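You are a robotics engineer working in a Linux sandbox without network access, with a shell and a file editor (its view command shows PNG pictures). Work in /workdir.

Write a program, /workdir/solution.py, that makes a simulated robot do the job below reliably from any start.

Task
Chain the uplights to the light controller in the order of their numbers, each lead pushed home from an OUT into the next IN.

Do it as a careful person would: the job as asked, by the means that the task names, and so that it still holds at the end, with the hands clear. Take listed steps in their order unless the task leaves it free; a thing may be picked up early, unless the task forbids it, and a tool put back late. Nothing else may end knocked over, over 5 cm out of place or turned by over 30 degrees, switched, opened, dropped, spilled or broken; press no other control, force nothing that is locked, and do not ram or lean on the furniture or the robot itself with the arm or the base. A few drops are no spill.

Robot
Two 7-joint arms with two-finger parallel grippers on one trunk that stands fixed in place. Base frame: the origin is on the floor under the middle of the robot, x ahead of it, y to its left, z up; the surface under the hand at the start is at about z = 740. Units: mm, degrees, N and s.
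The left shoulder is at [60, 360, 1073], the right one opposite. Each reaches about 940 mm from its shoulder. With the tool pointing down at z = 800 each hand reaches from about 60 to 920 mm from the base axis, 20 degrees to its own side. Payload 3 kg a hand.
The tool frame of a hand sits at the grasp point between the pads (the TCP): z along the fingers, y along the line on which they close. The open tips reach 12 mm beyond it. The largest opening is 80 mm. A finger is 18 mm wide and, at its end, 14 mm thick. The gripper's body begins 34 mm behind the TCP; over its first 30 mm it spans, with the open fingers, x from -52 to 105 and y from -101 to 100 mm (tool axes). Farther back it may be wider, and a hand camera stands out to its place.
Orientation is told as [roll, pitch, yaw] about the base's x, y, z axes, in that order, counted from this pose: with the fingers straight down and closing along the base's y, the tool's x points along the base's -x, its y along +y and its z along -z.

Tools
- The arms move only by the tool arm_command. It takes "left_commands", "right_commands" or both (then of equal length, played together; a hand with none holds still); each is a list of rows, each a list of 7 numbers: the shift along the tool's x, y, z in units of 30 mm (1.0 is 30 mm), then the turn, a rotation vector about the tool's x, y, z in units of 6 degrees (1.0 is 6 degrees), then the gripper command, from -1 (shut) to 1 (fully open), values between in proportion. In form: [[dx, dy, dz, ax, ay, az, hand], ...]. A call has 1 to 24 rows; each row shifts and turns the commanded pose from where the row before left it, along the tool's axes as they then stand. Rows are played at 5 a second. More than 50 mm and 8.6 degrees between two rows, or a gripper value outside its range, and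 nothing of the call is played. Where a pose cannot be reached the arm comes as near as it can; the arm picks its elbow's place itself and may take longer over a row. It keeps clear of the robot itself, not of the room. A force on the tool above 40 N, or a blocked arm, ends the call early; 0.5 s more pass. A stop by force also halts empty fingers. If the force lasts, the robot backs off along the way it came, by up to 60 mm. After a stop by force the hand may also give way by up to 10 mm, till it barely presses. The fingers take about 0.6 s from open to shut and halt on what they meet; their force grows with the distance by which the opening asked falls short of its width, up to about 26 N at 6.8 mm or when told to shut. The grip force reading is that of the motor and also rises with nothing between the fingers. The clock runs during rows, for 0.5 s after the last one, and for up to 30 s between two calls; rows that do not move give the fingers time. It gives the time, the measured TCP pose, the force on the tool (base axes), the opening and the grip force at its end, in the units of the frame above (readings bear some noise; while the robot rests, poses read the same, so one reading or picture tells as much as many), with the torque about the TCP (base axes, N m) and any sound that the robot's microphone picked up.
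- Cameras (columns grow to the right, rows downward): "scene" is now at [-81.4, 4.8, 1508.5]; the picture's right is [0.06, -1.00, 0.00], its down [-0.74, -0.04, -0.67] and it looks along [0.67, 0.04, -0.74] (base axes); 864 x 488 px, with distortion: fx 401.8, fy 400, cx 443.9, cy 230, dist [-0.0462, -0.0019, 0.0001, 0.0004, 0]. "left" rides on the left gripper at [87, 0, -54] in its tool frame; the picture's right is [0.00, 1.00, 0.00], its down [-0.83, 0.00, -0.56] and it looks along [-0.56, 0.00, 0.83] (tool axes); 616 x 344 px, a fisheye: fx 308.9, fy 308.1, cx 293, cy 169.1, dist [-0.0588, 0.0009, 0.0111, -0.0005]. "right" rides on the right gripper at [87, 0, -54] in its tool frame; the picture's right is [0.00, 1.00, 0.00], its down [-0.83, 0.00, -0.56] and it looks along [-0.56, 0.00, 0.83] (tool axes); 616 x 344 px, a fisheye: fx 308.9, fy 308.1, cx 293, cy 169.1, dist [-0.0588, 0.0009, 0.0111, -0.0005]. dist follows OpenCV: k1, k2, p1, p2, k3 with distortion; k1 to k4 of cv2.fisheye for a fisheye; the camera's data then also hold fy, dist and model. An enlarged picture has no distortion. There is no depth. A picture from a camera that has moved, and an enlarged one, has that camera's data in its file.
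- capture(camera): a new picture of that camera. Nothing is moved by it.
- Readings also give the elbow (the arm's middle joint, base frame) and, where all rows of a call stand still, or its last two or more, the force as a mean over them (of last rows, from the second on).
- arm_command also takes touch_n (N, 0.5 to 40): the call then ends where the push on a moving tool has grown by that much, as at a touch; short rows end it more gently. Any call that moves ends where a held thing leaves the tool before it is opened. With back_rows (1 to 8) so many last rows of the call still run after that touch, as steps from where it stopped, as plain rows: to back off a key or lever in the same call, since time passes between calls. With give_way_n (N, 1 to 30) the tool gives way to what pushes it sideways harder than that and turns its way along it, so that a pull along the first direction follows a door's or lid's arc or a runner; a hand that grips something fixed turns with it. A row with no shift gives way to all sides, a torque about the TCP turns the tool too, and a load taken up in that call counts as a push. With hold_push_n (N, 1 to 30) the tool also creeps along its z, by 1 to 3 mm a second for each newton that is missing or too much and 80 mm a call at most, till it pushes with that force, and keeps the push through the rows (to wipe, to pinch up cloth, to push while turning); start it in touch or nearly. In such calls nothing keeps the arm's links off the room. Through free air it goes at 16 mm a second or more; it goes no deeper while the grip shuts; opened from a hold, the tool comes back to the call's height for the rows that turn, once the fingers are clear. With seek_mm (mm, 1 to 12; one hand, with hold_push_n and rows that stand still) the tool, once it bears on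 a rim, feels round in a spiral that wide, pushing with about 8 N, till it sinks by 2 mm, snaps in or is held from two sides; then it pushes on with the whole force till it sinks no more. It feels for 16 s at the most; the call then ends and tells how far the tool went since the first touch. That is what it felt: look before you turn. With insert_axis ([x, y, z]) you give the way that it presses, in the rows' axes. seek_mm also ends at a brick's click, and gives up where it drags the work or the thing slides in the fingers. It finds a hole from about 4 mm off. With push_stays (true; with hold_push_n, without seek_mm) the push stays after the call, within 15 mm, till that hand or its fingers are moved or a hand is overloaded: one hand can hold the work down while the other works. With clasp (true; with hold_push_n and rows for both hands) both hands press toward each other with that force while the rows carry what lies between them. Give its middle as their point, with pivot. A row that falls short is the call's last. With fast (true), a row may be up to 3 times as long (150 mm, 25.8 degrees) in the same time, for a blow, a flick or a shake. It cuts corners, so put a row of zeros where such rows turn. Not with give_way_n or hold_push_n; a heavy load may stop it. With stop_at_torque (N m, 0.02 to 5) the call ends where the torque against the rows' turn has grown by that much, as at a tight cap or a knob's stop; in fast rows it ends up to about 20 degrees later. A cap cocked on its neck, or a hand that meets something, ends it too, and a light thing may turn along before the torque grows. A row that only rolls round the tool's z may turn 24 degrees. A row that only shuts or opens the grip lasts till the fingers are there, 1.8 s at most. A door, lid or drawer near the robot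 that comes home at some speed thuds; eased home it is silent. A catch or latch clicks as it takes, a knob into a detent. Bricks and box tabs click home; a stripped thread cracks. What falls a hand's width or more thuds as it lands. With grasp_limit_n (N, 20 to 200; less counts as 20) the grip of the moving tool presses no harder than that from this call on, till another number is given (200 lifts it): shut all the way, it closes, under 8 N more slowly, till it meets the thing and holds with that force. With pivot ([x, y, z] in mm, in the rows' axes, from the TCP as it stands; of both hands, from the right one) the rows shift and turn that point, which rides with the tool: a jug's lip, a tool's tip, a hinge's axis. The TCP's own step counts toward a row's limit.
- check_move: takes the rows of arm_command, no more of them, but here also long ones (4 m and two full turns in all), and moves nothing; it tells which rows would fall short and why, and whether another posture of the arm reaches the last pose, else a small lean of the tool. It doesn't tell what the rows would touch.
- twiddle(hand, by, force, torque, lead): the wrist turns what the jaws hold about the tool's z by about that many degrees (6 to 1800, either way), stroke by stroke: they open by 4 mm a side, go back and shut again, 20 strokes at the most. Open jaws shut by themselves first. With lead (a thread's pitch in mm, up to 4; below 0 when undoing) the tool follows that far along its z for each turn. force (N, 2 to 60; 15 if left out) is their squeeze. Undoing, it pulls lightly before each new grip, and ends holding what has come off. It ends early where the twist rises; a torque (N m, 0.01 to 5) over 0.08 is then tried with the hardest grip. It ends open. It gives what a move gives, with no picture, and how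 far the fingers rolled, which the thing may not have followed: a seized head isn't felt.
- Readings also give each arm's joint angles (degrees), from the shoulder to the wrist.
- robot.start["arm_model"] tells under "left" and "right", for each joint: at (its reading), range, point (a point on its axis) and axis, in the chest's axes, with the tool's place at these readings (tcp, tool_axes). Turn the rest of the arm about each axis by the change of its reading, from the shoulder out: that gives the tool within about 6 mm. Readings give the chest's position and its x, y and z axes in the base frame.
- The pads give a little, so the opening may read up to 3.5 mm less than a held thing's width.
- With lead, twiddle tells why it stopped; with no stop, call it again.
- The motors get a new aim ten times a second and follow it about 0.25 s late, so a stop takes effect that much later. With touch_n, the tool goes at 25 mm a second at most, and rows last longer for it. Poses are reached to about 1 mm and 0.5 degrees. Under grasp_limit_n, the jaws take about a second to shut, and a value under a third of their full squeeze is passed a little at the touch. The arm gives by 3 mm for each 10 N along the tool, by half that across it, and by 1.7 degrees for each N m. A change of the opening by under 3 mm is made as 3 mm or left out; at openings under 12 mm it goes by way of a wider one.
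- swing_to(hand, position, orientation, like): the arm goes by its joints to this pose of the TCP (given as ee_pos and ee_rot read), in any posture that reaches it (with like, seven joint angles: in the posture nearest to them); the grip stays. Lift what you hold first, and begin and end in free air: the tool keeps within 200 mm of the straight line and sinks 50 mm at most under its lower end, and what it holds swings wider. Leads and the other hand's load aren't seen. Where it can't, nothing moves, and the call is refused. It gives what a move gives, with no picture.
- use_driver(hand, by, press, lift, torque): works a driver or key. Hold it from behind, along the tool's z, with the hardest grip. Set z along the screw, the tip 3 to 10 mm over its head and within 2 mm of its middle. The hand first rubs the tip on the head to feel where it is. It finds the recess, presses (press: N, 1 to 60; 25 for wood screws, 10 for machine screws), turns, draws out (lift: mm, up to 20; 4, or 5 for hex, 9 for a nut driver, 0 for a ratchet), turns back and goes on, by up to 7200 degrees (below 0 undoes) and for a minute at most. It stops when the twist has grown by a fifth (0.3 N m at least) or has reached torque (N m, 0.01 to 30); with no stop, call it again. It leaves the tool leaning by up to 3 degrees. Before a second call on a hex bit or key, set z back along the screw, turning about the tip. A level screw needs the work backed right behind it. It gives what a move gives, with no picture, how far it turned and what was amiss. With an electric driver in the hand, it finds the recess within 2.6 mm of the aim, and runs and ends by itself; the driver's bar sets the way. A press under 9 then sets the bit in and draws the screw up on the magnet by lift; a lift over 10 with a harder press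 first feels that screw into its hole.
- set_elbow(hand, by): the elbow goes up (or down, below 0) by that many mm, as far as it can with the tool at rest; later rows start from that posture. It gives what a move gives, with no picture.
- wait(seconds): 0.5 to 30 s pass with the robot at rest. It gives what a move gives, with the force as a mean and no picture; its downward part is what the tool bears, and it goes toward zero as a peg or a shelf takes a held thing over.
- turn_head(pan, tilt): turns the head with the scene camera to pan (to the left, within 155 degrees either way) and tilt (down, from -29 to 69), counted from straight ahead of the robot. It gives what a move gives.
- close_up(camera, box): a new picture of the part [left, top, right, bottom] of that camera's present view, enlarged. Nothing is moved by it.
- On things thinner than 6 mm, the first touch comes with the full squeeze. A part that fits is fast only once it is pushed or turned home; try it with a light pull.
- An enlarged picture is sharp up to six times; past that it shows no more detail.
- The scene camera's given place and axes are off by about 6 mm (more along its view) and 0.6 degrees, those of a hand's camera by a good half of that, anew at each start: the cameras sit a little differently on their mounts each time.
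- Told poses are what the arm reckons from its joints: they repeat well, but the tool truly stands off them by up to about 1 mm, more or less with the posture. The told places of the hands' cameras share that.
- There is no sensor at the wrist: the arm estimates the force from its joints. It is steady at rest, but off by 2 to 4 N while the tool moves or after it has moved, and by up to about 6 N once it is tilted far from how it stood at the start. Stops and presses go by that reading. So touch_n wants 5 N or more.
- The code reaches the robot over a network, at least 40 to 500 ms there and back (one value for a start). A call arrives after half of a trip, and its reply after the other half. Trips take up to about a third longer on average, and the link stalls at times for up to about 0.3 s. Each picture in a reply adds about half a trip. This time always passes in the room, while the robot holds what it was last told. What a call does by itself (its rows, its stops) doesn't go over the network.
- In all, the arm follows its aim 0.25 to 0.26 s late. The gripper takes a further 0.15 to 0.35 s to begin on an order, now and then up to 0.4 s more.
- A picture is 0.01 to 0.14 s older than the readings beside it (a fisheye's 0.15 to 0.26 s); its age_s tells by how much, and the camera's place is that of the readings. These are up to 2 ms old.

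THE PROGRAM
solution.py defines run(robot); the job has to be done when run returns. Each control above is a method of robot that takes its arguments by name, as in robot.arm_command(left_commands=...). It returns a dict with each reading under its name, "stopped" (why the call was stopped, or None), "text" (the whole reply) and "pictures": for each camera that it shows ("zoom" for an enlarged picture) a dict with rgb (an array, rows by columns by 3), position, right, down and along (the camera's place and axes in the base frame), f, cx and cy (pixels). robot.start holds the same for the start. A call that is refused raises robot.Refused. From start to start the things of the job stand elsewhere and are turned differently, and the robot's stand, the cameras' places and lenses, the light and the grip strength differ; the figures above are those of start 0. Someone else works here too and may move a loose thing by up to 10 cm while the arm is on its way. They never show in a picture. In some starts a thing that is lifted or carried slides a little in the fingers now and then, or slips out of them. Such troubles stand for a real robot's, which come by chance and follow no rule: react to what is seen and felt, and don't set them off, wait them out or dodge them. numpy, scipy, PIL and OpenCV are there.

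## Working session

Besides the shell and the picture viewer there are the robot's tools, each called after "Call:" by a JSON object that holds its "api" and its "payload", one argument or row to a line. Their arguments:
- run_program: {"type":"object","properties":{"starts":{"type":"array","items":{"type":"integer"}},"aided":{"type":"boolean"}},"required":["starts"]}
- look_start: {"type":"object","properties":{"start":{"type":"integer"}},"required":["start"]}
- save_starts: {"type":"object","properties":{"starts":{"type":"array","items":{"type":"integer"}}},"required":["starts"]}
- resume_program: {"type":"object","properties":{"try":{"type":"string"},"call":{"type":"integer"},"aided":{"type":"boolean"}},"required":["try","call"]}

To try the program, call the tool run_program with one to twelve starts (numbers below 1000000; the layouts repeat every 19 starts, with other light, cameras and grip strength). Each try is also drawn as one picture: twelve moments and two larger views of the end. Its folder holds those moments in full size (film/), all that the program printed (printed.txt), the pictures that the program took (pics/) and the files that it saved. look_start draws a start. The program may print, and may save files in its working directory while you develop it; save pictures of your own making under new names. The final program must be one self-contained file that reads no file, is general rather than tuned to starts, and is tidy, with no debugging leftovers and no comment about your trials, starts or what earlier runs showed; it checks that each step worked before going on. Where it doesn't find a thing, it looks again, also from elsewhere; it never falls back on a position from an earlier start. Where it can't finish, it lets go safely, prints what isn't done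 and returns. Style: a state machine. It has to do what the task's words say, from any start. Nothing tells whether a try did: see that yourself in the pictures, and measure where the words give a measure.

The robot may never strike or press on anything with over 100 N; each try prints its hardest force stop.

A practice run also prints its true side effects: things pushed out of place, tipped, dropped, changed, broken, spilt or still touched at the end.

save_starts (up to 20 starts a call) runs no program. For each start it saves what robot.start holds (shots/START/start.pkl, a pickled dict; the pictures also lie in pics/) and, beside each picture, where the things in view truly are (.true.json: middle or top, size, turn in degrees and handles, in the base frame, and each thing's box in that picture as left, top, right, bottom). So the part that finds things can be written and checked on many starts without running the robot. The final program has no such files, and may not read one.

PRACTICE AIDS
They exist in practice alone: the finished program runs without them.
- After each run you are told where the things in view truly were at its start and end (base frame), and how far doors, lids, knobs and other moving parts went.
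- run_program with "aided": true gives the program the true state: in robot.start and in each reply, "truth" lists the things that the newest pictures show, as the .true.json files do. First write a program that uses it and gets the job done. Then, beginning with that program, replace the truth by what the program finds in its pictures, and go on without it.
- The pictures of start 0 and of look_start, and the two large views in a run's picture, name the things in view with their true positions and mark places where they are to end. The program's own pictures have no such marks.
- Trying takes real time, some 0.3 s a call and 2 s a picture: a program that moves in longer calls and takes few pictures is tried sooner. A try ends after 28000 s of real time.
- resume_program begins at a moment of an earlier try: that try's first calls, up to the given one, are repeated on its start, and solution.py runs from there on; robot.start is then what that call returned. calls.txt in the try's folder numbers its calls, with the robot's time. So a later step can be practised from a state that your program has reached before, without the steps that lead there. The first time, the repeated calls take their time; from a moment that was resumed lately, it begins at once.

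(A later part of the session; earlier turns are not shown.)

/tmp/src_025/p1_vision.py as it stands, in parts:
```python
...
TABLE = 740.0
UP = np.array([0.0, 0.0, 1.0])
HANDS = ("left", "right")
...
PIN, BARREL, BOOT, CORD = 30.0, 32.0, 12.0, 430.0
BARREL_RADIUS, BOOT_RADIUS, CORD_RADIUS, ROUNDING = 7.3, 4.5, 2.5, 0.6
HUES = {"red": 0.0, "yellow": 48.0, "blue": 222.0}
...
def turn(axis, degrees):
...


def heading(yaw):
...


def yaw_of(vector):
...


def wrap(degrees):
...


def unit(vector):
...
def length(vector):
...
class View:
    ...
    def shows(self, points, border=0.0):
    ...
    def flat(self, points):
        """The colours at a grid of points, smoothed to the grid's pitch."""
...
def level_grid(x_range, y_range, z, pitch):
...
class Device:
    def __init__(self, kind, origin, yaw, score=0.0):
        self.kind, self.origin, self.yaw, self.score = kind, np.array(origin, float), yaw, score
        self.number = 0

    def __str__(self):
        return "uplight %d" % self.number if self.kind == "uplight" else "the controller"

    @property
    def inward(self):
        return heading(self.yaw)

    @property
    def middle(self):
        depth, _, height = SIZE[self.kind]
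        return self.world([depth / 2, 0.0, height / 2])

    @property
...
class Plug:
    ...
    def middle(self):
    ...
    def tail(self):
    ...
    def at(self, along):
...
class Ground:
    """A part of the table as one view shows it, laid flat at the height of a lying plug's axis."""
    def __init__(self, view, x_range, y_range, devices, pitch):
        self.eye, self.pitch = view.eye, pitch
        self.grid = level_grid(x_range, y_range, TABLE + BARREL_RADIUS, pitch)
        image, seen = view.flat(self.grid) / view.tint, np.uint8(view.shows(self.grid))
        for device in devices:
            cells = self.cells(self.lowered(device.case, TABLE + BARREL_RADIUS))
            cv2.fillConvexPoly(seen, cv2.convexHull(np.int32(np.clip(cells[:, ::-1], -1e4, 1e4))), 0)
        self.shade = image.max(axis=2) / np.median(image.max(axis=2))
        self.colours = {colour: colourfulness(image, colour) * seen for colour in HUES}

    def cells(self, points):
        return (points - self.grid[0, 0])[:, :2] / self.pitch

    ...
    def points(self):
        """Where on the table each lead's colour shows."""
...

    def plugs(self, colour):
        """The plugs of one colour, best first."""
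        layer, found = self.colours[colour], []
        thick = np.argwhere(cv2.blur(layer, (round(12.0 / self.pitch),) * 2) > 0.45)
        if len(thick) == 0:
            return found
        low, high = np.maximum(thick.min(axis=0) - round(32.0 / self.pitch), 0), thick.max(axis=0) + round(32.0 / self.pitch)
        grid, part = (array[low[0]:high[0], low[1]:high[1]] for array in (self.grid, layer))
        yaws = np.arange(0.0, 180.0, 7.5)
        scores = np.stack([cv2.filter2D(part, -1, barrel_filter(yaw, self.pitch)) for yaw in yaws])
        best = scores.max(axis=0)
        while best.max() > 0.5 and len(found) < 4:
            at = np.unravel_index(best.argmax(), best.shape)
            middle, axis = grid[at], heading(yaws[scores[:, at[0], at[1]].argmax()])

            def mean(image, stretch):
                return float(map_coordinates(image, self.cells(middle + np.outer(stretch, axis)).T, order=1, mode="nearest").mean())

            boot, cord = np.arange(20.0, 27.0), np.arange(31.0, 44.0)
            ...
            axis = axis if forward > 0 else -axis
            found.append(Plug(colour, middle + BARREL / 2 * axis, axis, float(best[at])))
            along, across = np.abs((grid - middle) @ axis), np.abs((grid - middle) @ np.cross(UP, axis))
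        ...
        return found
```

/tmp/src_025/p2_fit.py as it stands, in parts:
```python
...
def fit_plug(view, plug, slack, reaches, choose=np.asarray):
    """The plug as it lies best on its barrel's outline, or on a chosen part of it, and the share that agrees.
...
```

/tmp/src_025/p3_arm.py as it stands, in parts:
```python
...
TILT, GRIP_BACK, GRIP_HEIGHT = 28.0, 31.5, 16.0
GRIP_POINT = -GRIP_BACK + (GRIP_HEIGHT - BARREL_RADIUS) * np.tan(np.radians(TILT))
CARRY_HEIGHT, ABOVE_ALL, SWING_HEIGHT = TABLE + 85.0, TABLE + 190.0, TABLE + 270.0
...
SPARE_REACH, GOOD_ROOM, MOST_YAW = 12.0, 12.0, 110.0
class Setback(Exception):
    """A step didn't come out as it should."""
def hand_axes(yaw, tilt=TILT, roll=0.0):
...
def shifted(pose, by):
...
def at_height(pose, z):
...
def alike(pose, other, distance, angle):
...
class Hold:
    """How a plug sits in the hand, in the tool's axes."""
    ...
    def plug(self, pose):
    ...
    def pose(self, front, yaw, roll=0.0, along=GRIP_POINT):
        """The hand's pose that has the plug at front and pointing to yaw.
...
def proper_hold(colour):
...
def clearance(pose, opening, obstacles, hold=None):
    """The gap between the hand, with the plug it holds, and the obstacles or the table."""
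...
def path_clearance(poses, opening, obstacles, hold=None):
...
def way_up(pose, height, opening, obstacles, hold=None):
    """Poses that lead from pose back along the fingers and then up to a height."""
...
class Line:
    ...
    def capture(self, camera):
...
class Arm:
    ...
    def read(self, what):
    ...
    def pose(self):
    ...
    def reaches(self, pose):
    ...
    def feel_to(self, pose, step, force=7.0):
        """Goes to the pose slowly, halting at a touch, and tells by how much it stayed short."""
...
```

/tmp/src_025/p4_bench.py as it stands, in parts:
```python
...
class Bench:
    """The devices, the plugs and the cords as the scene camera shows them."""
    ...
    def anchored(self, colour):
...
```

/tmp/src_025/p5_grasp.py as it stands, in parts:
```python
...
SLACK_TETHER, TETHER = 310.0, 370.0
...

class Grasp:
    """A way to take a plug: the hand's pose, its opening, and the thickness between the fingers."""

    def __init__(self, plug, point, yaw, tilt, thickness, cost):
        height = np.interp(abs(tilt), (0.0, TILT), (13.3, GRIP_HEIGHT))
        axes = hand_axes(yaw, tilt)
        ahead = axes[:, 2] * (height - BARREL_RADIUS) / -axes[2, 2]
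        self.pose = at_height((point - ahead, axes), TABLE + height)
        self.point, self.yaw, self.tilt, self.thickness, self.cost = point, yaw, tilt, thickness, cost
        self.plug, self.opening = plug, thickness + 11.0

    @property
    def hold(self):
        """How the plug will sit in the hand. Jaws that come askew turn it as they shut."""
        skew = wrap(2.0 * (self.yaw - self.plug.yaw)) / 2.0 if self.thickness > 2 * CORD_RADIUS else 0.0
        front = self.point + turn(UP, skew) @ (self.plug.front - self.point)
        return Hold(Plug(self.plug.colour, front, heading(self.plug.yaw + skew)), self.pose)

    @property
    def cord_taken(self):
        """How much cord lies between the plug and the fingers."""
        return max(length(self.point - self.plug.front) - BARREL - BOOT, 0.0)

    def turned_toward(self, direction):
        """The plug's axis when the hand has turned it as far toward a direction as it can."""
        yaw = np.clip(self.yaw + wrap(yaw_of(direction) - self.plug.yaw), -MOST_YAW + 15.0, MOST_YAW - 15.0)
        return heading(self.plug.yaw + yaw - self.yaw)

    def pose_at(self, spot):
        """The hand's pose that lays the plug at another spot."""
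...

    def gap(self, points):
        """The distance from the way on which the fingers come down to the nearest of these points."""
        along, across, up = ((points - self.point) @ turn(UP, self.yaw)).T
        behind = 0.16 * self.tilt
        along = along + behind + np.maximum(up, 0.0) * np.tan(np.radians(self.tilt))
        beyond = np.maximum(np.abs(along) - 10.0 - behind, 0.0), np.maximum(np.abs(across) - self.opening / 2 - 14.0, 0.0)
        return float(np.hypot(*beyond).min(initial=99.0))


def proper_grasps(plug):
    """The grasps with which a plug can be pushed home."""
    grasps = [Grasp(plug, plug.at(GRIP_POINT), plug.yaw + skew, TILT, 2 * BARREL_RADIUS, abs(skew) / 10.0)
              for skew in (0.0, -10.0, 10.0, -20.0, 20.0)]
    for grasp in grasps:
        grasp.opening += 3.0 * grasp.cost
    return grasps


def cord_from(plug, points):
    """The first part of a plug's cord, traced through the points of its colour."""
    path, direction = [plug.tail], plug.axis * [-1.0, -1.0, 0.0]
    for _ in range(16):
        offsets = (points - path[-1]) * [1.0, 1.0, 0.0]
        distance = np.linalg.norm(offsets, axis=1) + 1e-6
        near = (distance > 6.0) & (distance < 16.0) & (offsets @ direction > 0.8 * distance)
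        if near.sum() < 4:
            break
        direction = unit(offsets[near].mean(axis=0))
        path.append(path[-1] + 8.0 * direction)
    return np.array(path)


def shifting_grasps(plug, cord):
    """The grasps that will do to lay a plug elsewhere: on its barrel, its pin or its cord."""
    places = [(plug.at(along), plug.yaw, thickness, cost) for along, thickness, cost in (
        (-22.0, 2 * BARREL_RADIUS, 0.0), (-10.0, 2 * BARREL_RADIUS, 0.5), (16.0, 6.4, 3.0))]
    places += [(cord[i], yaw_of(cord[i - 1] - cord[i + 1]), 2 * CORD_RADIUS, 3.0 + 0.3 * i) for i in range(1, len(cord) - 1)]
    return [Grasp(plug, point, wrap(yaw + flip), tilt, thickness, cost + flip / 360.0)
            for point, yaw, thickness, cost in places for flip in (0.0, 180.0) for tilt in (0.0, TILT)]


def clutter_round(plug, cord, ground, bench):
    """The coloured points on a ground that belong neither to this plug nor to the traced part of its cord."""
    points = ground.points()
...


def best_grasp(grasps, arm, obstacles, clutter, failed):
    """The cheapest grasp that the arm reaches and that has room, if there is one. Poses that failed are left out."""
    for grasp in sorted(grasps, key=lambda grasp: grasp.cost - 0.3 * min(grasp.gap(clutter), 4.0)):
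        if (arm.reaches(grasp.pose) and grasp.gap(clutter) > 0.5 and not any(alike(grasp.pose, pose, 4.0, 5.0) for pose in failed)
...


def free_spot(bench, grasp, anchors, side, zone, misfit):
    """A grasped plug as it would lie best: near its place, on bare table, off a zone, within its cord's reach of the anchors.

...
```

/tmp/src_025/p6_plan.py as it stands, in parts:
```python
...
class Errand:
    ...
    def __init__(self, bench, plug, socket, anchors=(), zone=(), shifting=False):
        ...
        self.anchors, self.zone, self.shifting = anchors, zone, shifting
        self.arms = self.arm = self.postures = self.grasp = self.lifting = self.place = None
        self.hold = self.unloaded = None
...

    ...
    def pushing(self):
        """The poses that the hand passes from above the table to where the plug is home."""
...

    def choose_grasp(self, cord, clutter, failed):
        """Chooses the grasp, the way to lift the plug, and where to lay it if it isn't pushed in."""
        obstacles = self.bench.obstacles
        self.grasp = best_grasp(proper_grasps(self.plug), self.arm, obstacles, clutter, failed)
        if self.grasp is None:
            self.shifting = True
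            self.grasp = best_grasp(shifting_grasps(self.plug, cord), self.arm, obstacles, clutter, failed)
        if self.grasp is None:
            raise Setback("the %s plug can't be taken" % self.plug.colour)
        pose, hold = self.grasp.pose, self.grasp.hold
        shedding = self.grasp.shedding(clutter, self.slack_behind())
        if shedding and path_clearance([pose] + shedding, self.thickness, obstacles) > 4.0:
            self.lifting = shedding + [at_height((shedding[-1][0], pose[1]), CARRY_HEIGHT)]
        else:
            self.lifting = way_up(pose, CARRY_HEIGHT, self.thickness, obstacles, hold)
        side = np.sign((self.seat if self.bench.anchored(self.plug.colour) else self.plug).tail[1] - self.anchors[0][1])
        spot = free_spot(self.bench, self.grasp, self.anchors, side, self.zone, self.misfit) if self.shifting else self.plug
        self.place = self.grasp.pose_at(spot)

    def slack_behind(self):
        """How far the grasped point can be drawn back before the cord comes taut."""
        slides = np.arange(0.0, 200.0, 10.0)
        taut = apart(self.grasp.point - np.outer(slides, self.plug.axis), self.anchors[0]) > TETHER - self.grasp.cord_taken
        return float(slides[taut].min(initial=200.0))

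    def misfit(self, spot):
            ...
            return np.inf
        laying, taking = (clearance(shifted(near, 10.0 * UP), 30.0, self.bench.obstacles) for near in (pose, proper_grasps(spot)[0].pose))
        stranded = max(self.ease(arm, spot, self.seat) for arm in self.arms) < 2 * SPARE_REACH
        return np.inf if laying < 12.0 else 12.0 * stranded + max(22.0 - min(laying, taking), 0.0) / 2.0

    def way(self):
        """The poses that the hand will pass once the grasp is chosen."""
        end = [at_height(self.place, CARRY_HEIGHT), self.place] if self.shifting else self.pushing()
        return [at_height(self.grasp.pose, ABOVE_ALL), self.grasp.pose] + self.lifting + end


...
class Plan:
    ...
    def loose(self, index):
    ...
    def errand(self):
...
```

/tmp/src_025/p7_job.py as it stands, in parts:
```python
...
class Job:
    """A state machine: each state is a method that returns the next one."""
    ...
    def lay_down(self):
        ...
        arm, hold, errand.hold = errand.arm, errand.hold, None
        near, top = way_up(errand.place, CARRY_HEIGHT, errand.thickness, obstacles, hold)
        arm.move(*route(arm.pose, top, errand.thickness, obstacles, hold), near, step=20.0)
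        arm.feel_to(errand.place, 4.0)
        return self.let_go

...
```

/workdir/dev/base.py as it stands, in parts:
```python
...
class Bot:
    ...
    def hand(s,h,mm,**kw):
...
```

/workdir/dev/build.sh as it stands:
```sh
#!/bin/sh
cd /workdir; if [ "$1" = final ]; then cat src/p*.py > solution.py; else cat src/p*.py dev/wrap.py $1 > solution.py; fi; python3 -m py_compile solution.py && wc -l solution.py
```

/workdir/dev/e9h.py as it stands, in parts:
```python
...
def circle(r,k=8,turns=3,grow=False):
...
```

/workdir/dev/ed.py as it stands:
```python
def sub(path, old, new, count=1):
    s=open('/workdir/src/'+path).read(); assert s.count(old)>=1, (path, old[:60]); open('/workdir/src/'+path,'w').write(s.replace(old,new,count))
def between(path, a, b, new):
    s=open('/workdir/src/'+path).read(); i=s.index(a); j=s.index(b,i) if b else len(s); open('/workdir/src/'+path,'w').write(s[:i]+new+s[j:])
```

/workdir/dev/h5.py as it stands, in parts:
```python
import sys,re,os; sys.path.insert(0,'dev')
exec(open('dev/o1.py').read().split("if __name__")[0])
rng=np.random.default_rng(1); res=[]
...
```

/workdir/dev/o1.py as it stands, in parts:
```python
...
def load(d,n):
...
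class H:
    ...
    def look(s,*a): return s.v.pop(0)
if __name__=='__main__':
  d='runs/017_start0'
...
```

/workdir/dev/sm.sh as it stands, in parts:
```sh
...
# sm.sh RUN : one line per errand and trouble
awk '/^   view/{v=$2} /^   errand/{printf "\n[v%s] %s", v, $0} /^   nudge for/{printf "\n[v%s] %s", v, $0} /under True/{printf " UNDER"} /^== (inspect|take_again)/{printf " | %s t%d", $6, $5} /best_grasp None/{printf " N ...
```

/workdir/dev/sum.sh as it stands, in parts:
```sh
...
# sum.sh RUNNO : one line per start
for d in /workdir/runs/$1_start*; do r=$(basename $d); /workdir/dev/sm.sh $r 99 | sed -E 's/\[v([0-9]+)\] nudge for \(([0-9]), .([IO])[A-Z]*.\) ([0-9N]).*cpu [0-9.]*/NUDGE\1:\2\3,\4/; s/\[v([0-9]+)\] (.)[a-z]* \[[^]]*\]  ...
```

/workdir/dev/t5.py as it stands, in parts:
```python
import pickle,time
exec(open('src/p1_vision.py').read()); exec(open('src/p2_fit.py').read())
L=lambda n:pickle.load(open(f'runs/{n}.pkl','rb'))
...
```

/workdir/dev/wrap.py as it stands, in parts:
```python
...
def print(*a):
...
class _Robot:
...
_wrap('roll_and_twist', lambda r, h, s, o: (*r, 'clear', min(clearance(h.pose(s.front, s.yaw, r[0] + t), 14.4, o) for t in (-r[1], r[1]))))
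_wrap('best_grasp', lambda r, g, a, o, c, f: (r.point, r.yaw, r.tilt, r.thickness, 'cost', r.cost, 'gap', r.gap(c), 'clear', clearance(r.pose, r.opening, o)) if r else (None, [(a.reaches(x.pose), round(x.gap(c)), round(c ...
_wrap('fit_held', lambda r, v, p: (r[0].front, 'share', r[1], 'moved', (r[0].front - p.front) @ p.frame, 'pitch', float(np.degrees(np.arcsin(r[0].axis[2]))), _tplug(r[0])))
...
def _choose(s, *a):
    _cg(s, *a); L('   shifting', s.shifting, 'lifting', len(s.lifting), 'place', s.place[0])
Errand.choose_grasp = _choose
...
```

```bash
cd /workdir && python3 dev/ng.py '025' && cat > dev/q2.py <<'E'
# planned spot against where the plug then lay, for each shift
import re,sys,glob,numpy as np
for d in sorted(glob.glob('runs/%s_start*'%sys.argv[1])):
    L=open(d+'/log.txt').read().split('\n')
    for i,l in enumerate(L):
        if l.startswith('   free_spot'):
            spot=np.array(l.split('[')[1].split(']')[0].split(),float); yaw=float(l.split(']')[1])
            g=L[i-1].split(']')[1].split(); col=next(k for k in L[i::-1] if k.startswith('   errand')).split()[1]
            j=next((k for k in range(i,len(L)) if L[k].startswith('== plan')),None)
            P=[(np.array(k.split('[')[1].split(']')[0].split(),float),float(k.split(']')[1].split()[0])) for k in L[i:j] if k.startswith('   loose '+col)]
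            if not P: print(d[5:],col,'LOST'); continue
            p,w=min(P,key=lambda p:np.linalg.norm(p[0]-spot))
            if float(g[2])<6 or np.linalg.norm(p-spot)>15: print(d[5:],col,'tilt',g[1],'thick',g[2],'cost',g[4],'lift',L[i+1].split()[3],'spot',spot[:2].round(),round(yaw),'off',(p-spot)[:2].round(),round(w-yaw))
E
python3 dev/q2.py '02[345]'
```

```text
023_start20 yellow tilt 28.00 thick 14.60 cost 0.00 lift 2 spot [ 673. -365.] -3 off [-11. -18.] -42
023_start20 red tilt 0.00 thick 5.00 cost 7.50 lift 4 spot [663. -38.] -3 off [17. 29.] 3
023_start20 red tilt 28.00 thick 6.40 cost 3.00 lift 2 spot [661. -53.] -3 off [18. 44.] 3
023_start26 yellow tilt 28.00 thick 5.00 cost 5.40 lift 2 spot [ 662. -211.] 5 off [-4. -9.] -20
023_start27 yellow tilt 28.00 thick 5.00 cost 3.30 lift 4 spot [581. -54.] -4 off [8. 6.] 4
024_start22 yellow tilt 28.00 thick 5.00 cost 6.00 lift 4 spot [ 596. -162.] -7 off [-1. 39.] 22
024_start23 yellow tilt 28.00 thick 14.60 cost 0.00 lift 2 spot [ 688. -405.] -2 off [  0. -18.] -43
024_start30 yellow tilt 28.00 thick 5.00 cost 4.50 lift 2 spot [ 761. -205.] -4 off [ -6. -11.] -19
024_start32 red tilt 28.00 thick 5.00 cost 3.60 lift 2 spot [618. 175.] 1 off [ 1. -5.] -1
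024_start33 yellow tilt 0.00 thick 5.00 cost 7.50 lift 4 spot [486. -23.] -1 off [-29.  76.] 46
024_start36 red tilt 0.00 thick 5.00 cost 7.50 lift 4 spot [676.  45.] -3 off [  3. -25.] -20
024_start37 yellow tilt 28.00 thick 5.00 cost 3.30 lift 4 spot [531. -61.] -5 off [2. 6.] 5
025_start39 yellow tilt 28.00 thick 14.60 cost 0.00 lift 2 spot [ 674. -365.] -3 off [ -8. -18.] -42
025_start39 red tilt 0.00 thick 5.00 cost 5.70 lift 4 spot [664. -38.] -3 off [-11.  66.] 26
025_start41 yellow tilt 28.00 thick 5.00 cost 6.00 lift 4 spot [ 614. -171.] -7 off [-19.  51.] 29
025_start42 yellow tilt 28.00 thick 5.00 cost 4.50 lift 2 spot [ 698. -297.] -5 off [ 1. -4.] -10
025_start45 yellow tilt 28.00 thick 5.00 cost 5.40 lift 2 spot [ 587. -152.] 5 off [ 1. -2.] -5
025_start46 yellow tilt 28.00 thick 5.00 cost 3.30 lift 4 spot [598. -60.] -5 off [6. 6.] 5
025_start49 yellow tilt 28.00 thick 5.00 cost 4.50 lift 2 spot [ 756. -205.] -4 off [ -4. -15.] -26
```

View /workdir/v/a.png

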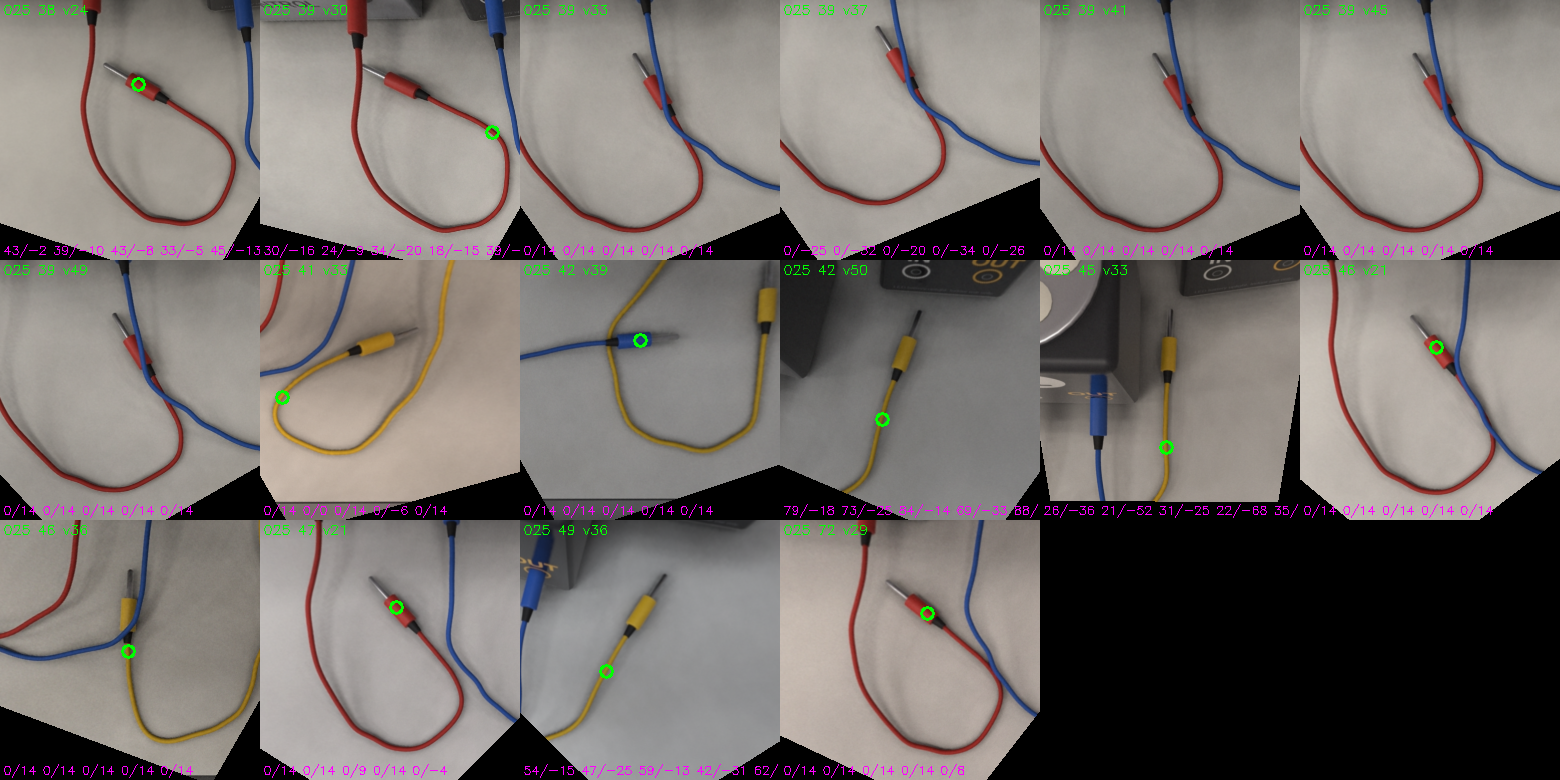

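```bash
cd /workdir && python3 - <<'E'
exec(open('dev/ed.py').read())
between('p5_grasp.py','class Grasp:','    @property\n    def cord_taken','''class Grasp:
    """A way to take a plug: the hand's pose, its opening, and the thickness between the fingers.

    With a proper grasp the plug can be pushed home; the others will do to lay it elsewhere."""

    def __init__(self, plug, point, yaw, tilt, thickness, cost, proper=False):
        height = np.interp(abs(tilt), (0.0, TILT), (13.3, GRIP_HEIGHT))
        axes = hand_axes(yaw, tilt)
        ahead = axes[:, 2] * (height - BARREL_RADIUS) / -axes[2, 2]
        self.pose = at_height((point - ahead, axes), TABLE + height)
        self.plug, self.point, self.yaw, self.tilt, self.thickness, self.proper = plug, point, yaw, tilt, thickness, proper
        self.skew = wrap(2.0 * (yaw - plug.yaw)) / 2.0 if thickness > 2 * CORD_RADIUS else 0.0
        self.opening, self.cost = thickness + 11.0 + 0.3 * abs(self.skew), cost + abs(self.skew) / 10.0

    @property
    def hold(self):
        """How the plug will sit in the hand. Jaws that come askew turn it as they shut."""
        front = self.point + turn(UP, self.skew) @ (self.plug.front - self.point)
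        return Hold(Plug(self.plug.colour, front, heading(self.plug.yaw + self.skew)), self.pose)

''')
sub('p5_grasp.py','''        yaw = np.clip(self.yaw + wrap(yaw_of(direction) - self.plug.yaw), -MOST_YAW + 15.0, MOST_YAW - 15.0)
        return heading(self.plug.yaw + yaw - self.yaw)''','''        held = self.plug.yaw + self.skew
        yaw = np.clip(self.yaw + wrap(yaw_of(direction) - held), -MOST_YAW + 15.0, MOST_YAW - 15.0)
        return heading(held + yaw - self.yaw)''')
between('p5_grasp.py','    def gap(self, points):','def clutter_round','''    def gap(self, points):
        """The distance from the way on which the fingers come down to the nearest of these points, below 0 within it."""
        along, across, up = ((points - self.point) @ turn(UP, self.yaw)).T
        behind = 0.16 * self.tilt
        along = along + behind + np.maximum(up, 0.0) * np.tan(np.radians(self.tilt))
        beyond = np.array([np.abs(along) - 10.0 - behind, np.abs(across) - self.opening / 2 - 14.0])
        return float((np.hypot(*np.maximum(beyond, 0.0)) + np.minimum(beyond.max(axis=0), 0.0)).min(initial=99.0))

    def cost_among(self, clutter):
        """Fingers that would brush another cord are a last resort, and only to lay the plug elsewhere."""
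        gap = self.gap(clutter)
        if gap > 0.5:
            return self.cost - 0.3 * min(gap, 4.0)
        return np.inf if self.proper else self.cost + 12.0 - 2.0 * gap


def cord_from(plug, points):
    """The first part of a plug's cord, traced through the points of its colour, also under other cords."""
    path, direction = [plug.tail], plug.axis * [-1.0, -1.0, 0.0]
    for _ in range(16):
        offsets = (points - path[-1]) * [1.0, 1.0, 0.0]
        distance = np.linalg.norm(offsets, axis=1)
        onward = (distance > 6.0) & (distance < 55.0) & (offsets @ direction > 0.8 * distance)
        if onward.sum() < 4:
            break
        direction = unit(offsets[onward & (distance < np.sort(distance[onward])[3] + 9.0)].mean(axis=0))
        path.append(path[-1] + 8.0 * direction)
    return np.array(path)


def grasps_of(plug, cord):
    """The proper grasps of a plug, and the others: on its barrel, its pin or its cord."""
    barrel = 2 * BARREL_RADIUS
    places = [(plug.at(along), plug.yaw + skew, barrel, cost)
              for along, cost in ((-22.0, 4.0), (-10.0, 4.5)) for skew in (0.0, -15.0, 15.0, -30.0, 30.0)]
    places += [(plug.at(16.0), plug.yaw, 2 * PIN_RADIUS, 7.0)]
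    places += [(cord[i], yaw_of(cord[i - 1] - cord[i + 1]), 2 * CORD_RADIUS, 7.0 + 0.3 * i) for i in range(1, len(cord) - 1)]
    return ([Grasp(plug, plug.at(GRIP_POINT), plug.yaw + skew, TILT, barrel, 0.0, True) for skew in (0.0, -10.0, 10.0, -20.0, 20.0)]
            + [Grasp(plug, point, wrap(yaw + flip), tilt, thickness, cost + flip / 360.0)
               for point, yaw, thickness, cost in places for flip in (0.0, 180.0) for tilt in (0.0, TILT)])


''')
between('p5_grasp.py','    for grasp in sorted(grasps','def free_spot','''    for cost, grasp in sorted(((grasp.cost_among(clutter), grasp) for grasp in grasps), key=lambda choice: choice[0]):
        if (cost < np.inf and arm.reaches(grasp.pose) and not any(alike(grasp.pose, pose, 4.0, 5.0) for pose in failed)
                and clearance(grasp.pose, grasp.opening, obstacles) > 5.0):
            return grasp
    return None


''')
sub('p1_vision.py','BARREL_RADIUS, BOOT_RADIUS, CORD_RADIUS, ROUNDING = 7.3, 4.5, 2.5, 0.6','PIN_RADIUS, BARREL_RADIUS, BOOT_RADIUS, CORD_RADIUS, ROUNDING = 3.2, 7.3, 4.5, 2.5, 0.6')
between('p6_plan.py','    def choose_grasp','    def slack_behind','''    def choose_grasp(self, cord, clutter, failed):
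        """Chooses the grasp, the way to lift the plug, and where and how to lay it if it isn't pushed in."""
        obstacles = self.bench.obstacles
        self.grasp = grasp = best_grasp(grasps_of(self.plug, cord), self.arm, obstacles, clutter, failed)
        if grasp is None:
            raise Setback("the %s plug can't be taken" % self.plug.colour)
        self.shifting = self.shifting or not grasp.proper
        shedding, height = grasp.shedding(clutter, self.slack_behind()), self.carry_height()
        if shedding and path_clearance([grasp.pose] + shedding, self.thickness, obstacles) > 4.0:
            self.lifting = shedding + [at_height((shedding[-1][0], grasp.pose[1]), height)]
        else:
            self.lifting = way_up(grasp.pose, height, self.thickness, obstacles, grasp.hold)
        side = np.sign((self.seat if self.bench.anchored(self.plug.colour) else self.plug).tail[1] - self.anchors[0][1])
        spot = free_spot(self.bench, grasp, self.anchors, side, self.zone, self.misfit) if self.shifting else self.plug
        place = grasp.pose_at(spot)
        near, top = way_up(place, height, self.thickness, obstacles, grasp.hold)
        self.lowering = [shifted(top, 0.8 * grasp.cord_taken * spot.axis), near, place]

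    def carry_height(self):
        """High enough for a plug that hangs from the fingers by its cord, as far as the rest of the cord allows."""
        taken, anchor = self.grasp.cord_taken, self.anchors[0]
        spare = (TETHER - taken) ** 2 - length((self.grasp.point - anchor)[:2]) ** 2
        return float(np.clip(anchor[2] + np.sqrt(max(spare, 0.0)), CARRY_HEIGHT, CARRY_HEIGHT + 1.2 * taken))

''')
sub('p6_plan.py','self.lifting = self.place = None','self.lifting = self.lowering = None')
sub('p6_plan.py','''        laying, taking = (clearance(shifted(near, 10.0 * UP), 30.0, self.bench.obstacles) for near in (pose, proper_grasps(spot)[0].pose))''','''        laying, taking = (clearance(shifted(near, 10.0 * UP), 30.0, self.bench.obstacles)
                          for near in (pose, proper_hold(None).pose(spot.front, spot.yaw)))''')
sub('p6_plan.py','end = [at_height(self.place, CARRY_HEIGHT), self.place] if self.shifting else self.pushing()','end = self.lowering if self.shifting else self.pushing()')
sub('p7_job.py','''        near, top = way_up(errand.place, CARRY_HEIGHT, errand.thickness, obstacles, hold)
''','''        top, near, place = errand.lowering
''')
sub('p7_job.py','arm.feel_to(errand.place, 4.0)','arm.feel_to(place, 4.0)')
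s=open('dev/wrap.py').read()
s=s.replace("'place', s.place[0])","'place', s.lowering[-1][0], 'top', s.lowering[0][0])").replace("'cost', r.cost, 'gap'","'cost', r.cost, 'PROPER' if r.proper else 'skew %d' % r.skew, 'gap'")
open('dev/wrap.py','w').write(s)
s=open('dev/sm.sh').read()
s=s.replace('/best_grasp None/{printf " NOGRASP"}','/best_grasp None/{printf " NOGRASP"} /best_grasp.* 5.00 cost/{printf " CORD"} /best_grasp.* 6.40 cost/{printf " PIN"} /best_grasp.*gap (-|0.[0-4])/{printf " BRUSH"}')
open('dev/sm.sh','w').write(s)
E
cat > dev/ng.py <<'E'
# replays the grasp choice on saved inspect views and draws those that aren't proper (all with a 2nd arg)
import re,glob,sys,cv2,numpy as np,pickle
exec(open('dev/o1.py').read().split("if __name__")[0]); exec(open('src/p7_job.py').read())
ims=[]; J=Job(R)
for d in sorted(glob.glob('runs/%s'%sys.argv[1])):
    L=open(d+'/log.txt').read().split('\n'); v=None
    for i,l in enumerate(L):
        if l.startswith('== survey'): sv=i
        if l.startswith('   errand'): er=l
        if l.startswith('== inspect') and 'best_grasp' in ''.join(L[i:i+7]) and ('best_grasp None' in ''.join(L[i:i+7]) or 'skew' in ''.join(L[i:i+7])):
            vs=[int(k.split()[1]) for k in L[sv:i] if k.startswith('   view')]; k0=next(k for k in range(sv,i) if L[k].startswith('   devices'))
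            vs=[int(k.split()[1]) for k in L[sv:k0] if k.startswith('   view')][-2:]
            b=Bench(H(load(d,vs[0]),load(d,vs[1])),None,None); v=int(next(k for k in L[i:] if k.startswith('   view')).split()[1]); V=load(d,v)
            col=er.split()[1]; p=np.array(er.split('[')[1].split(']')[0].split(),float); old=min(b.loose[col],key=lambda q:length(q.front[:2]-p))
            G=Ground(V,*[(at-150.,at+150.) for at in old.middle[:2]],b.devices,1.5); f=[q for q in G.plugs(col) if length(q.middle-old.middle)<30][0]
            q=fit_plug(V,f,(3.0,3.0,0.1,0.1,5.0),(3.0,1.5))[0]; cord=cord_from(q,G.points()[col]); cl=clutter_round(q,cord,G,b)
            g=best_grasp(grasps_of(q,cord),J.arms[l.split()[5]=='right'],b.obstacles,cl,[]); p=q.front
            S=130; grid=level_grid((p[0]-S-50,p[0]+S-50),(p[1]-S,p[1]+S),745.,1.0)[::-1,::-1]
            a=np.uint8(np.clip(V.flat(grid)*V.shows(grid)[...,None],0,255))[:,:,::-1].copy(); px=lambda g:(int(p[1]+S-g[1]),int(p[0]+S-50-g[0]))
            for c in cord: cv2.circle(a,px(c),1,(255,255,255),-1)
            if g:
                for s in (-1,1): cv2.polylines(a,[np.int32([px(g.point+turn(UP,g.yaw)@[x,s*(g.opening/2+y),0]) for x,y in ((-9,0),(9,0),(9,14),(-9,14))])],True,(0,255,0),1)
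                cv2.putText(a,'t%d c%.1f gap %.1f%s'%(g.tilt,g.cost,g.gap(cl),' P'*g.proper),(3,254),0,.45,(255,0,255),1)
            cv2.putText(a,'%s v%d'%(d[5:].replace('_start',' '),v),(3,14),0,.45,(0,255,0),1); ims.append(cv2.resize(a,(260,260)))
C=6; ims+=[ims[0]*0]*(-len(ims)%C); cv2.imwrite('v/a.png',np.vstack([np.hstack(ims[i:i+C]) for i in range(0,len(ims),C)]))
E
time python3 dev/ng.py '02[45]_start*'
```

```text
real	2m16.708s
user	2m13.928s
sys	0m1.602s
```

View /workdir/v/a.png

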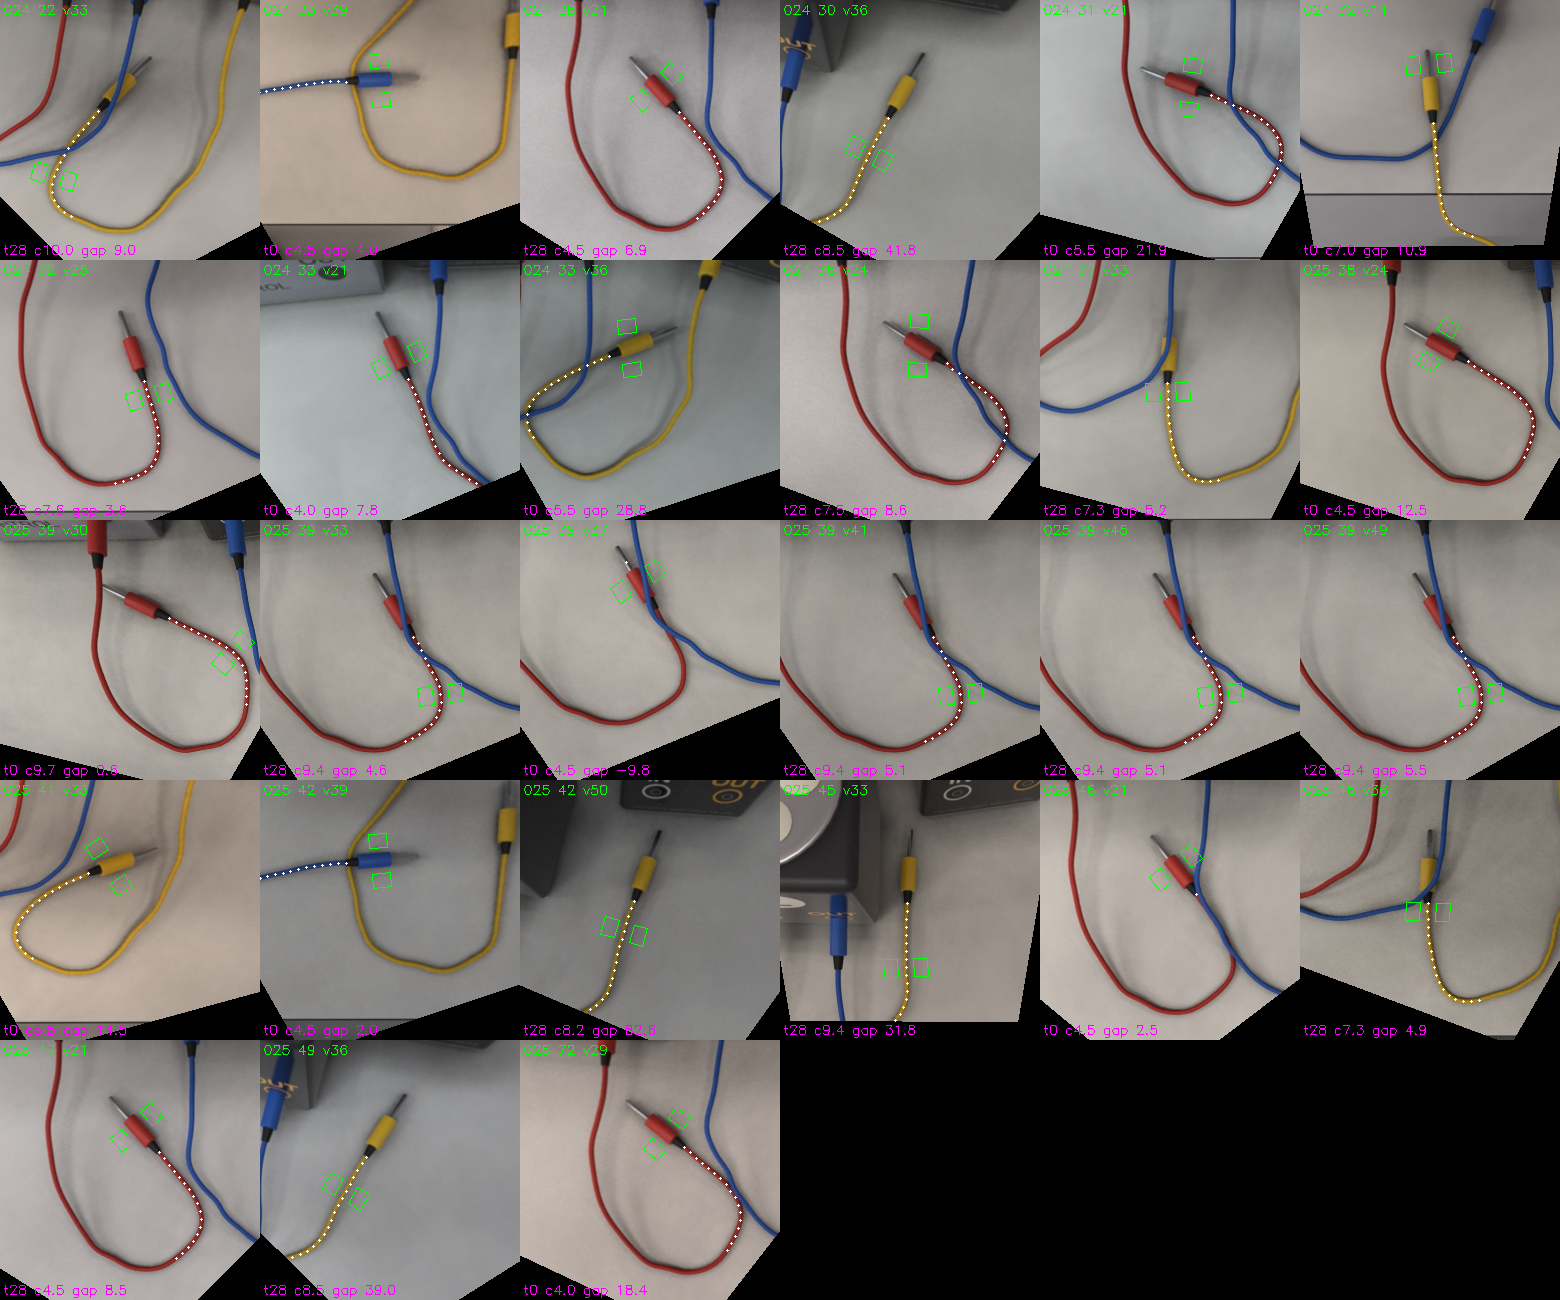

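```bash
cd /workdir && cat > dev/d1.py <<'E'
import re,glob,sys,pickle
exec(open('dev/o1.py').read().split("if __name__")[0])
rows=[]
def cues(G,p):
    layer=G.colours[p.colour]; m,a=p.middle,p.axis; n=np.cross(UP,a)
    def prof(img,st,w=0): return np.array([map_coordinates(img,G.cells(m+np.outer(st,a)+k*n).T,order=1,mode='nearest') for k in np.arange(-w,w+.1,1.5)])
    boot,cord=np.arange(20.,27.),np.arange(31.,44.)
    dark=np.clip((0.55-G.shade)/0.3,0,1)
    old=prof(G.shade,boot).mean()-prof(G.shade,-boot).mean()+prof(layer,-cord).mean()-prof(layer,cord).mean()
    b2=np.arange(17.,25.)
    return old,prof(dark,-b2,4.5).mean()-prof(dark,b2,4.5).mean(),prof(layer,-cord,4.5).max(0).mean()-prof(layer,cord,4.5).max(0).mean(),prof(dark,-b2,4.5).mean()
for d in sorted(glob.glob('runs/02[345]_start*'))[int(sys.argv[1])::2]:
    L=open(d+'/log.txt').read().split('\n')
    for i,l in enumerate(L):
        if l.startswith('   errand'): er=l
        if l.startswith('   devices'): w=[int(k.split()[1]) for k in L[i-3:i] if k.startswith('   view')][-2]
        if l.startswith('== inspect'):
            v=int(next(k for k in L[i:] if k.startswith('   view')).split()[1]); col=er.split()[1]
            f=np.array(er.split('[')[1].split(']')[0].split(),float); yaw=float(er.split(']')[1].split()[0]); m=np.append(f,747.3)-16*heading(yaw)
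            for n,pitch in ((v,1.5),(w,2.0)):
                V=load(d,n); G=Ground(V,*[(at-80.,at+80.) for at in m[:2]],[],pitch); P=[q for q in G.plugs(col) if length(q.middle-m)<30]
                if P:
                    q=P[0]; q=q if q.axis@heading(yaw)>0 else Plug(col,q.at(-BARREL),-q.axis); rows.append((d[5:],n,pitch,*cues(G,q)))
pickle.dump(rows,open('/tmp/d1_%s.pkl'%sys.argv[1],'wb'))
E
python3 dev/d1.py 0 & python3 dev/d1.py 1; wait; python3 - <<'E'
import pickle,numpy as np
R=sum([pickle.load(open('/tmp/d1_%d.pkl'%k,'rb')) for k in (0,1)],[])
for p in (1.5,2.0):
    r=[x for x in R if x[2]==p]; A=np.array([x[3:] for x in r]); print(p,len(r),np.percentile(A,[0,2,10,50],axis=0).round(2).T.tolist())
    for x in r:
        if x[3]<0.55 or x[4]<0.15 or x[5]<0.3: print('  ',x[0],x[1],np.round(x[3:],2))
E
```

```text
1.5 210 [[-1.33, 0.01, 0.63, 1.21], [-0.55, 0.12, 0.53, 0.67], [-1.0, 0.81, 0.99, 1.0], [0.0, 0.22, 0.59, 0.7]]
   023_start27 13 [0.46 0.6  1.   0.68]
   023_start27 24 [0.32 0.46 1.   0.54]
   023_start27 37 [-0.08  0.2   0.95  0.29]
   024_start22 33 [0.4  0.52 0.87 0.55]
   025_start24 37 [0.46 0.48 0.99 0.48]
   025_start39 33 [0.   0.1  0.94 0.19]
   025_start39 37 [0.08 0.15 0.95 0.24]
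   025_start39 41 [-0.03  0.07  0.95  0.17]
   025_start39 45 [0.04 0.12 0.91 0.21]
   025_start39 49 [0.41 0.17 0.97 0.26]
   025_start46 13 [0.38 0.62 1.   0.68]
   025_start46 21 [0.4  0.59 0.3  0.63]
   025_start46 24 [0.34 0.5  1.   0.59]
   025_start46 36 [-1.33 -0.34 -0.99  0.  ]
   023_start53 51 [-1.09 -0.55 -1.    0.08]
   024_start23 29 [0.53 0.69 1.   0.7 ]
   024_start35 24 [0.53 0.58 0.99 0.62]
   025_start45 36 [0.26 0.52 1.   0.56]
2.0 209 [[0.01, 0.17, 0.39, 1.08], [-0.38, 0.39, 0.54, 0.71], [-0.31, 0.3, 0.79, 0.95], [0.03, 0.42, 0.6, 0.75]]
   023_start20 43 [0.34 0.48 0.79 0.48]
   024_start22 31 [0.1  0.12 0.18 0.33]
   024_start29 11 [0.35 0.57 0.82 0.64]
   024_start31 11 [0.33 0.68 0.91 0.7 ]
   024_start31 34 [0.35 0.46 0.7  0.55]
   024_start33 11 [0.39 0.63 0.83 0.64]
   024_start36 37 [0.4  0.51 0.89 0.59]
   025_start39 31 [0.31 0.37 0.42 0.4 ]
   025_start39 35 [0.16 0.41 0.28 0.42]
   025_start39 39 [0.13 0.4  0.32 0.44]
   025_start39 43 [0.3  0.45 0.35 0.47]
   025_start44 25 [0.42 0.83 0.89 0.86]
   025_start46 11 [0.22 0.57 0.83 0.65]
   025_start46 34 [ 0.22  0.08 -0.    0.1 ]
   025_start49 14 [0.18 0.46 0.62 0.6 ]
   025_start49 30 [0.53 0.55 0.97 0.73]
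   025_start49 34 [0.14 0.39 0.4  0.45]
   023_start26 15 [0.54 0.76 0.99 0.81]
   023_start53 49 [ 0.01 -0.38 -0.31  0.03]
   024_start28 15 [0.42 0.69 0.85 0.69]
   024_start28 30 [0.3  0.52 0.61 0.52]
   024_start30 14 [0.33 0.58 0.72 0.62]
   024_start32 11 [0.36 0.5  0.97 0.56]
   024_start35 18 [0.37 0.66 0.98 0.7 ]
   024_start37 23 [0.48 0.64 0.75 0.7 ]
   024_start37 31 [0.39 0.56 0.5  0.58]
   025_start38 18 [0.48 0.66 0.97 0.85]
   025_start40 39 [0.28 0.43 0.91 0.55]
   025_start42 22 [0.53 0.51 0.95 0.57]
   025_start42 40 [0.49 0.66 0.98 0.66]
   025_start45 15 [0.37 0.73 0.98 0.74]
   025_start47 15 [0.44 0.67 0.79 0.67]
```

```bash
cd /workdir && python3 - <<'E'
exec(open('dev/ed.py').read())
between('p1_vision.py','\n            def mean(image, stretch):','            found.append(Plug(colour, middle','''            axis = max((axis, -axis), key=lambda way: self.like_a_tail(colour, middle, -way))
''')
sub('p1_vision.py','''    def plugs(self, colour):''','''    def like_a_tail(self, colour, middle, direction):
        """How much what lies in one direction from a barrel's middle looks like a black boot and a cord."""
        def strip(image, *stretch):
            points = middle + level_grid(stretch, (-4.5, 4.6), 0.0, 1.5) @ turn(UP, yaw_of(direction)).T
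            return map_coordinates(image, np.moveaxis(self.cells(points), -1, 0), order=1, mode="nearest")

        return strip(self.dark, 17.0, 25.0).mean() + strip(self.colours[colour], 31.0, 44.0).max(axis=1).mean()

    def plugs(self, colour):''')
sub('p1_vision.py','self.shade = image.max(axis=2) / np.median(image.max(axis=2))','self.dark = np.clip((0.55 - image.max(axis=2) / np.median(image.max(axis=2))) / 0.3, 0.0, 1.0)')
sub('p1_vision.py','return (points - self.grid[0, 0])[:, :2] / self.pitch','return (points - self.grid[0, 0])[..., :2] / self.pitch')
E
grep -n "== survey" runs/025_start39/log.txt | head -8; ls runs/025_start39/state*; sed -n 125,142p runs/025_start39/calls.txt | cut -c1-150; cat dev/x.py | head -30
```

```text
1:== survey #0 t 0.00
92:== survey #34 t 58.00
120:== survey #50 t 96.70
163:== survey #78 t 152.80
191:== survey #96 t 190.10
245:== survey #135 t 285.90
270:== survey #151 t 326.90
293:== survey #158 t 344.30
runs/025_start39/state0.pkl
runs/025_start39/state135.pkl
runs/025_start39/state151.pkl
runs/025_start39/state158.pkl
runs/025_start39/state166.pkl
runs/025_start39/state174.pkl
runs/025_start39/state182.pkl
runs/025_start39/state190.pkl
runs/025_start39/state34.pkl
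runs/025_start39/state50.pkl
runs/025_start39/state78.pkl
runs/025_start39/state96.pkl
125 263.6 s arm_command
126 265.8 s arm_command
127 268.0 s arm_command
128 270.3 s arm_command
129 272.5 s arm_command
130 274.7 s arm_command
131 276.9 s arm_command
132 279.1 s arm_command
133 281.3 s arm_command
134 283.6 s arm_command
135 285.9 s arm_command
136 286.9 s arm_command
137 290.0 s swing_to
138 290.1 s close_up
139 294.7 s close_up
140 306.8 s swing_to
141 307.8 s arm_command
142 307.9 s close_up

def run(robot):
    t=time.time(); line=Line(_Robot(robot)); arms=[Arm(line,h) for h in HANDS]; _job[0]=type('J',(),dict(state='',arms=arms))
    k=int(abs(robot.start['left_ee_pos'][0]*10))%2
    rec=[]
    def note(a,tag):
        rec.append((a.name,tag,a.read('joint angles'),a.pose)); L(tag,a.pose[0],a.read('joint angles').round().astype(int).tolist(),'t',line.reading['clock'],'real',time.time()-t)
    def go(a,tag,p,n=2):
        s=a.pose
        for g in steps(s,p,length(p[0]-s[0])/n+1,length(spin_between(s[1],p[1]))/n+1): a.follow([g],30.); note(a,tag)
    P=lambda x,y,z,yaw=0,roll=0,tilt=28:(np.array([x,y,z*1.]),hand_axes(yaw,tilt,roll))
    for a,like,s in((arms[0],[-55,45,70,135,-105,40,90],1),(arms[1],[70,45,-65,135,100,35,-85],-1)):
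        if s<0:
            r=line.order('swing_to',hand='left',position=[420,470,1080],orientation=[0,0,0],like=arms[0].rest_joints); note(arms[0],'park')
        r=line.order('swing_to',hand=a.name,position=[520,330*s,960],orientation=[0,-28,0],like=like); L(r['text'][:300].split('\n')[0]); note(a,'swing')
        go(a,'down',P(500,330*s,800)); go(a,'side',P(500,0,800),3); go(a,'back',P(540,250*s,800),1)
        for i in range(2):
            a.trace([P(540,250*s,800,0,r) for r in (0,6,12,6,0,-6,-12,-6,0,6,12,6,0,-6,-12,-6,0)]); note(a,'twist')
        go(a,'up',P(500,330*s,960),1)
    r=robot.check_move(right_commands=[arms[1].row((0,0,50)),arms[1].row((-600,0,0)),arms[1].row((600,0,0),(0,0,170))]); L({k:v for k,v in r.items() if k!='pictures'})
    pickle.dump(rec,open('rec.pkl','wb')); L('real',time.time()-t)
```

```bash
cd /workdir && cat > dev/mkres.py <<'E'
# mkres.py RUN CALL [extra code file] : dev build that resumes with that run's calibration
import sys,pickle,os
s=pickle.load(open('runs/%s/state%s.pkl'%(sys.argv[1],sys.argv[2]),'rb')); m=pickle.load(open('shots/0/start.pkl','rb'))['arm_model']
open('dev/res.py','w').write('''
def run(robot):
    t = time.time(); r = _Robot(robot); st = dict(robot.wait(seconds=0.5)); st.setdefault('arm_model', %r)
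    st['pictures'] = {h: robot.capture(camera=h)['pictures'][h] for h in HANDS}; r.start = st
    j = Job(r); j.calibrated = True; j.head.mount = np.array(%r); j.snapped = set(%r); j.pushed = %r; j.clearings = [0, 1, 2]
    for a, m in zip(j.arms, %r): a.mount = np.array(m); a.asked = a.opening
    try: j.run()
    except Exception: L(traceback.format_exc()); raise
    L('real', time.time() - t)
'''%(m,s['head'].tolist(),list(s['snapped']),s['pushed'],[x.tolist() for x in s['mounts']])+(open(sys.argv[3]).read() if len(sys.argv)>3 else ''))
os.system('dev/build.sh dev/res.py')
E
python3 dev/mkres.py 025_start39 135
```

```text
2005 solution.py
```

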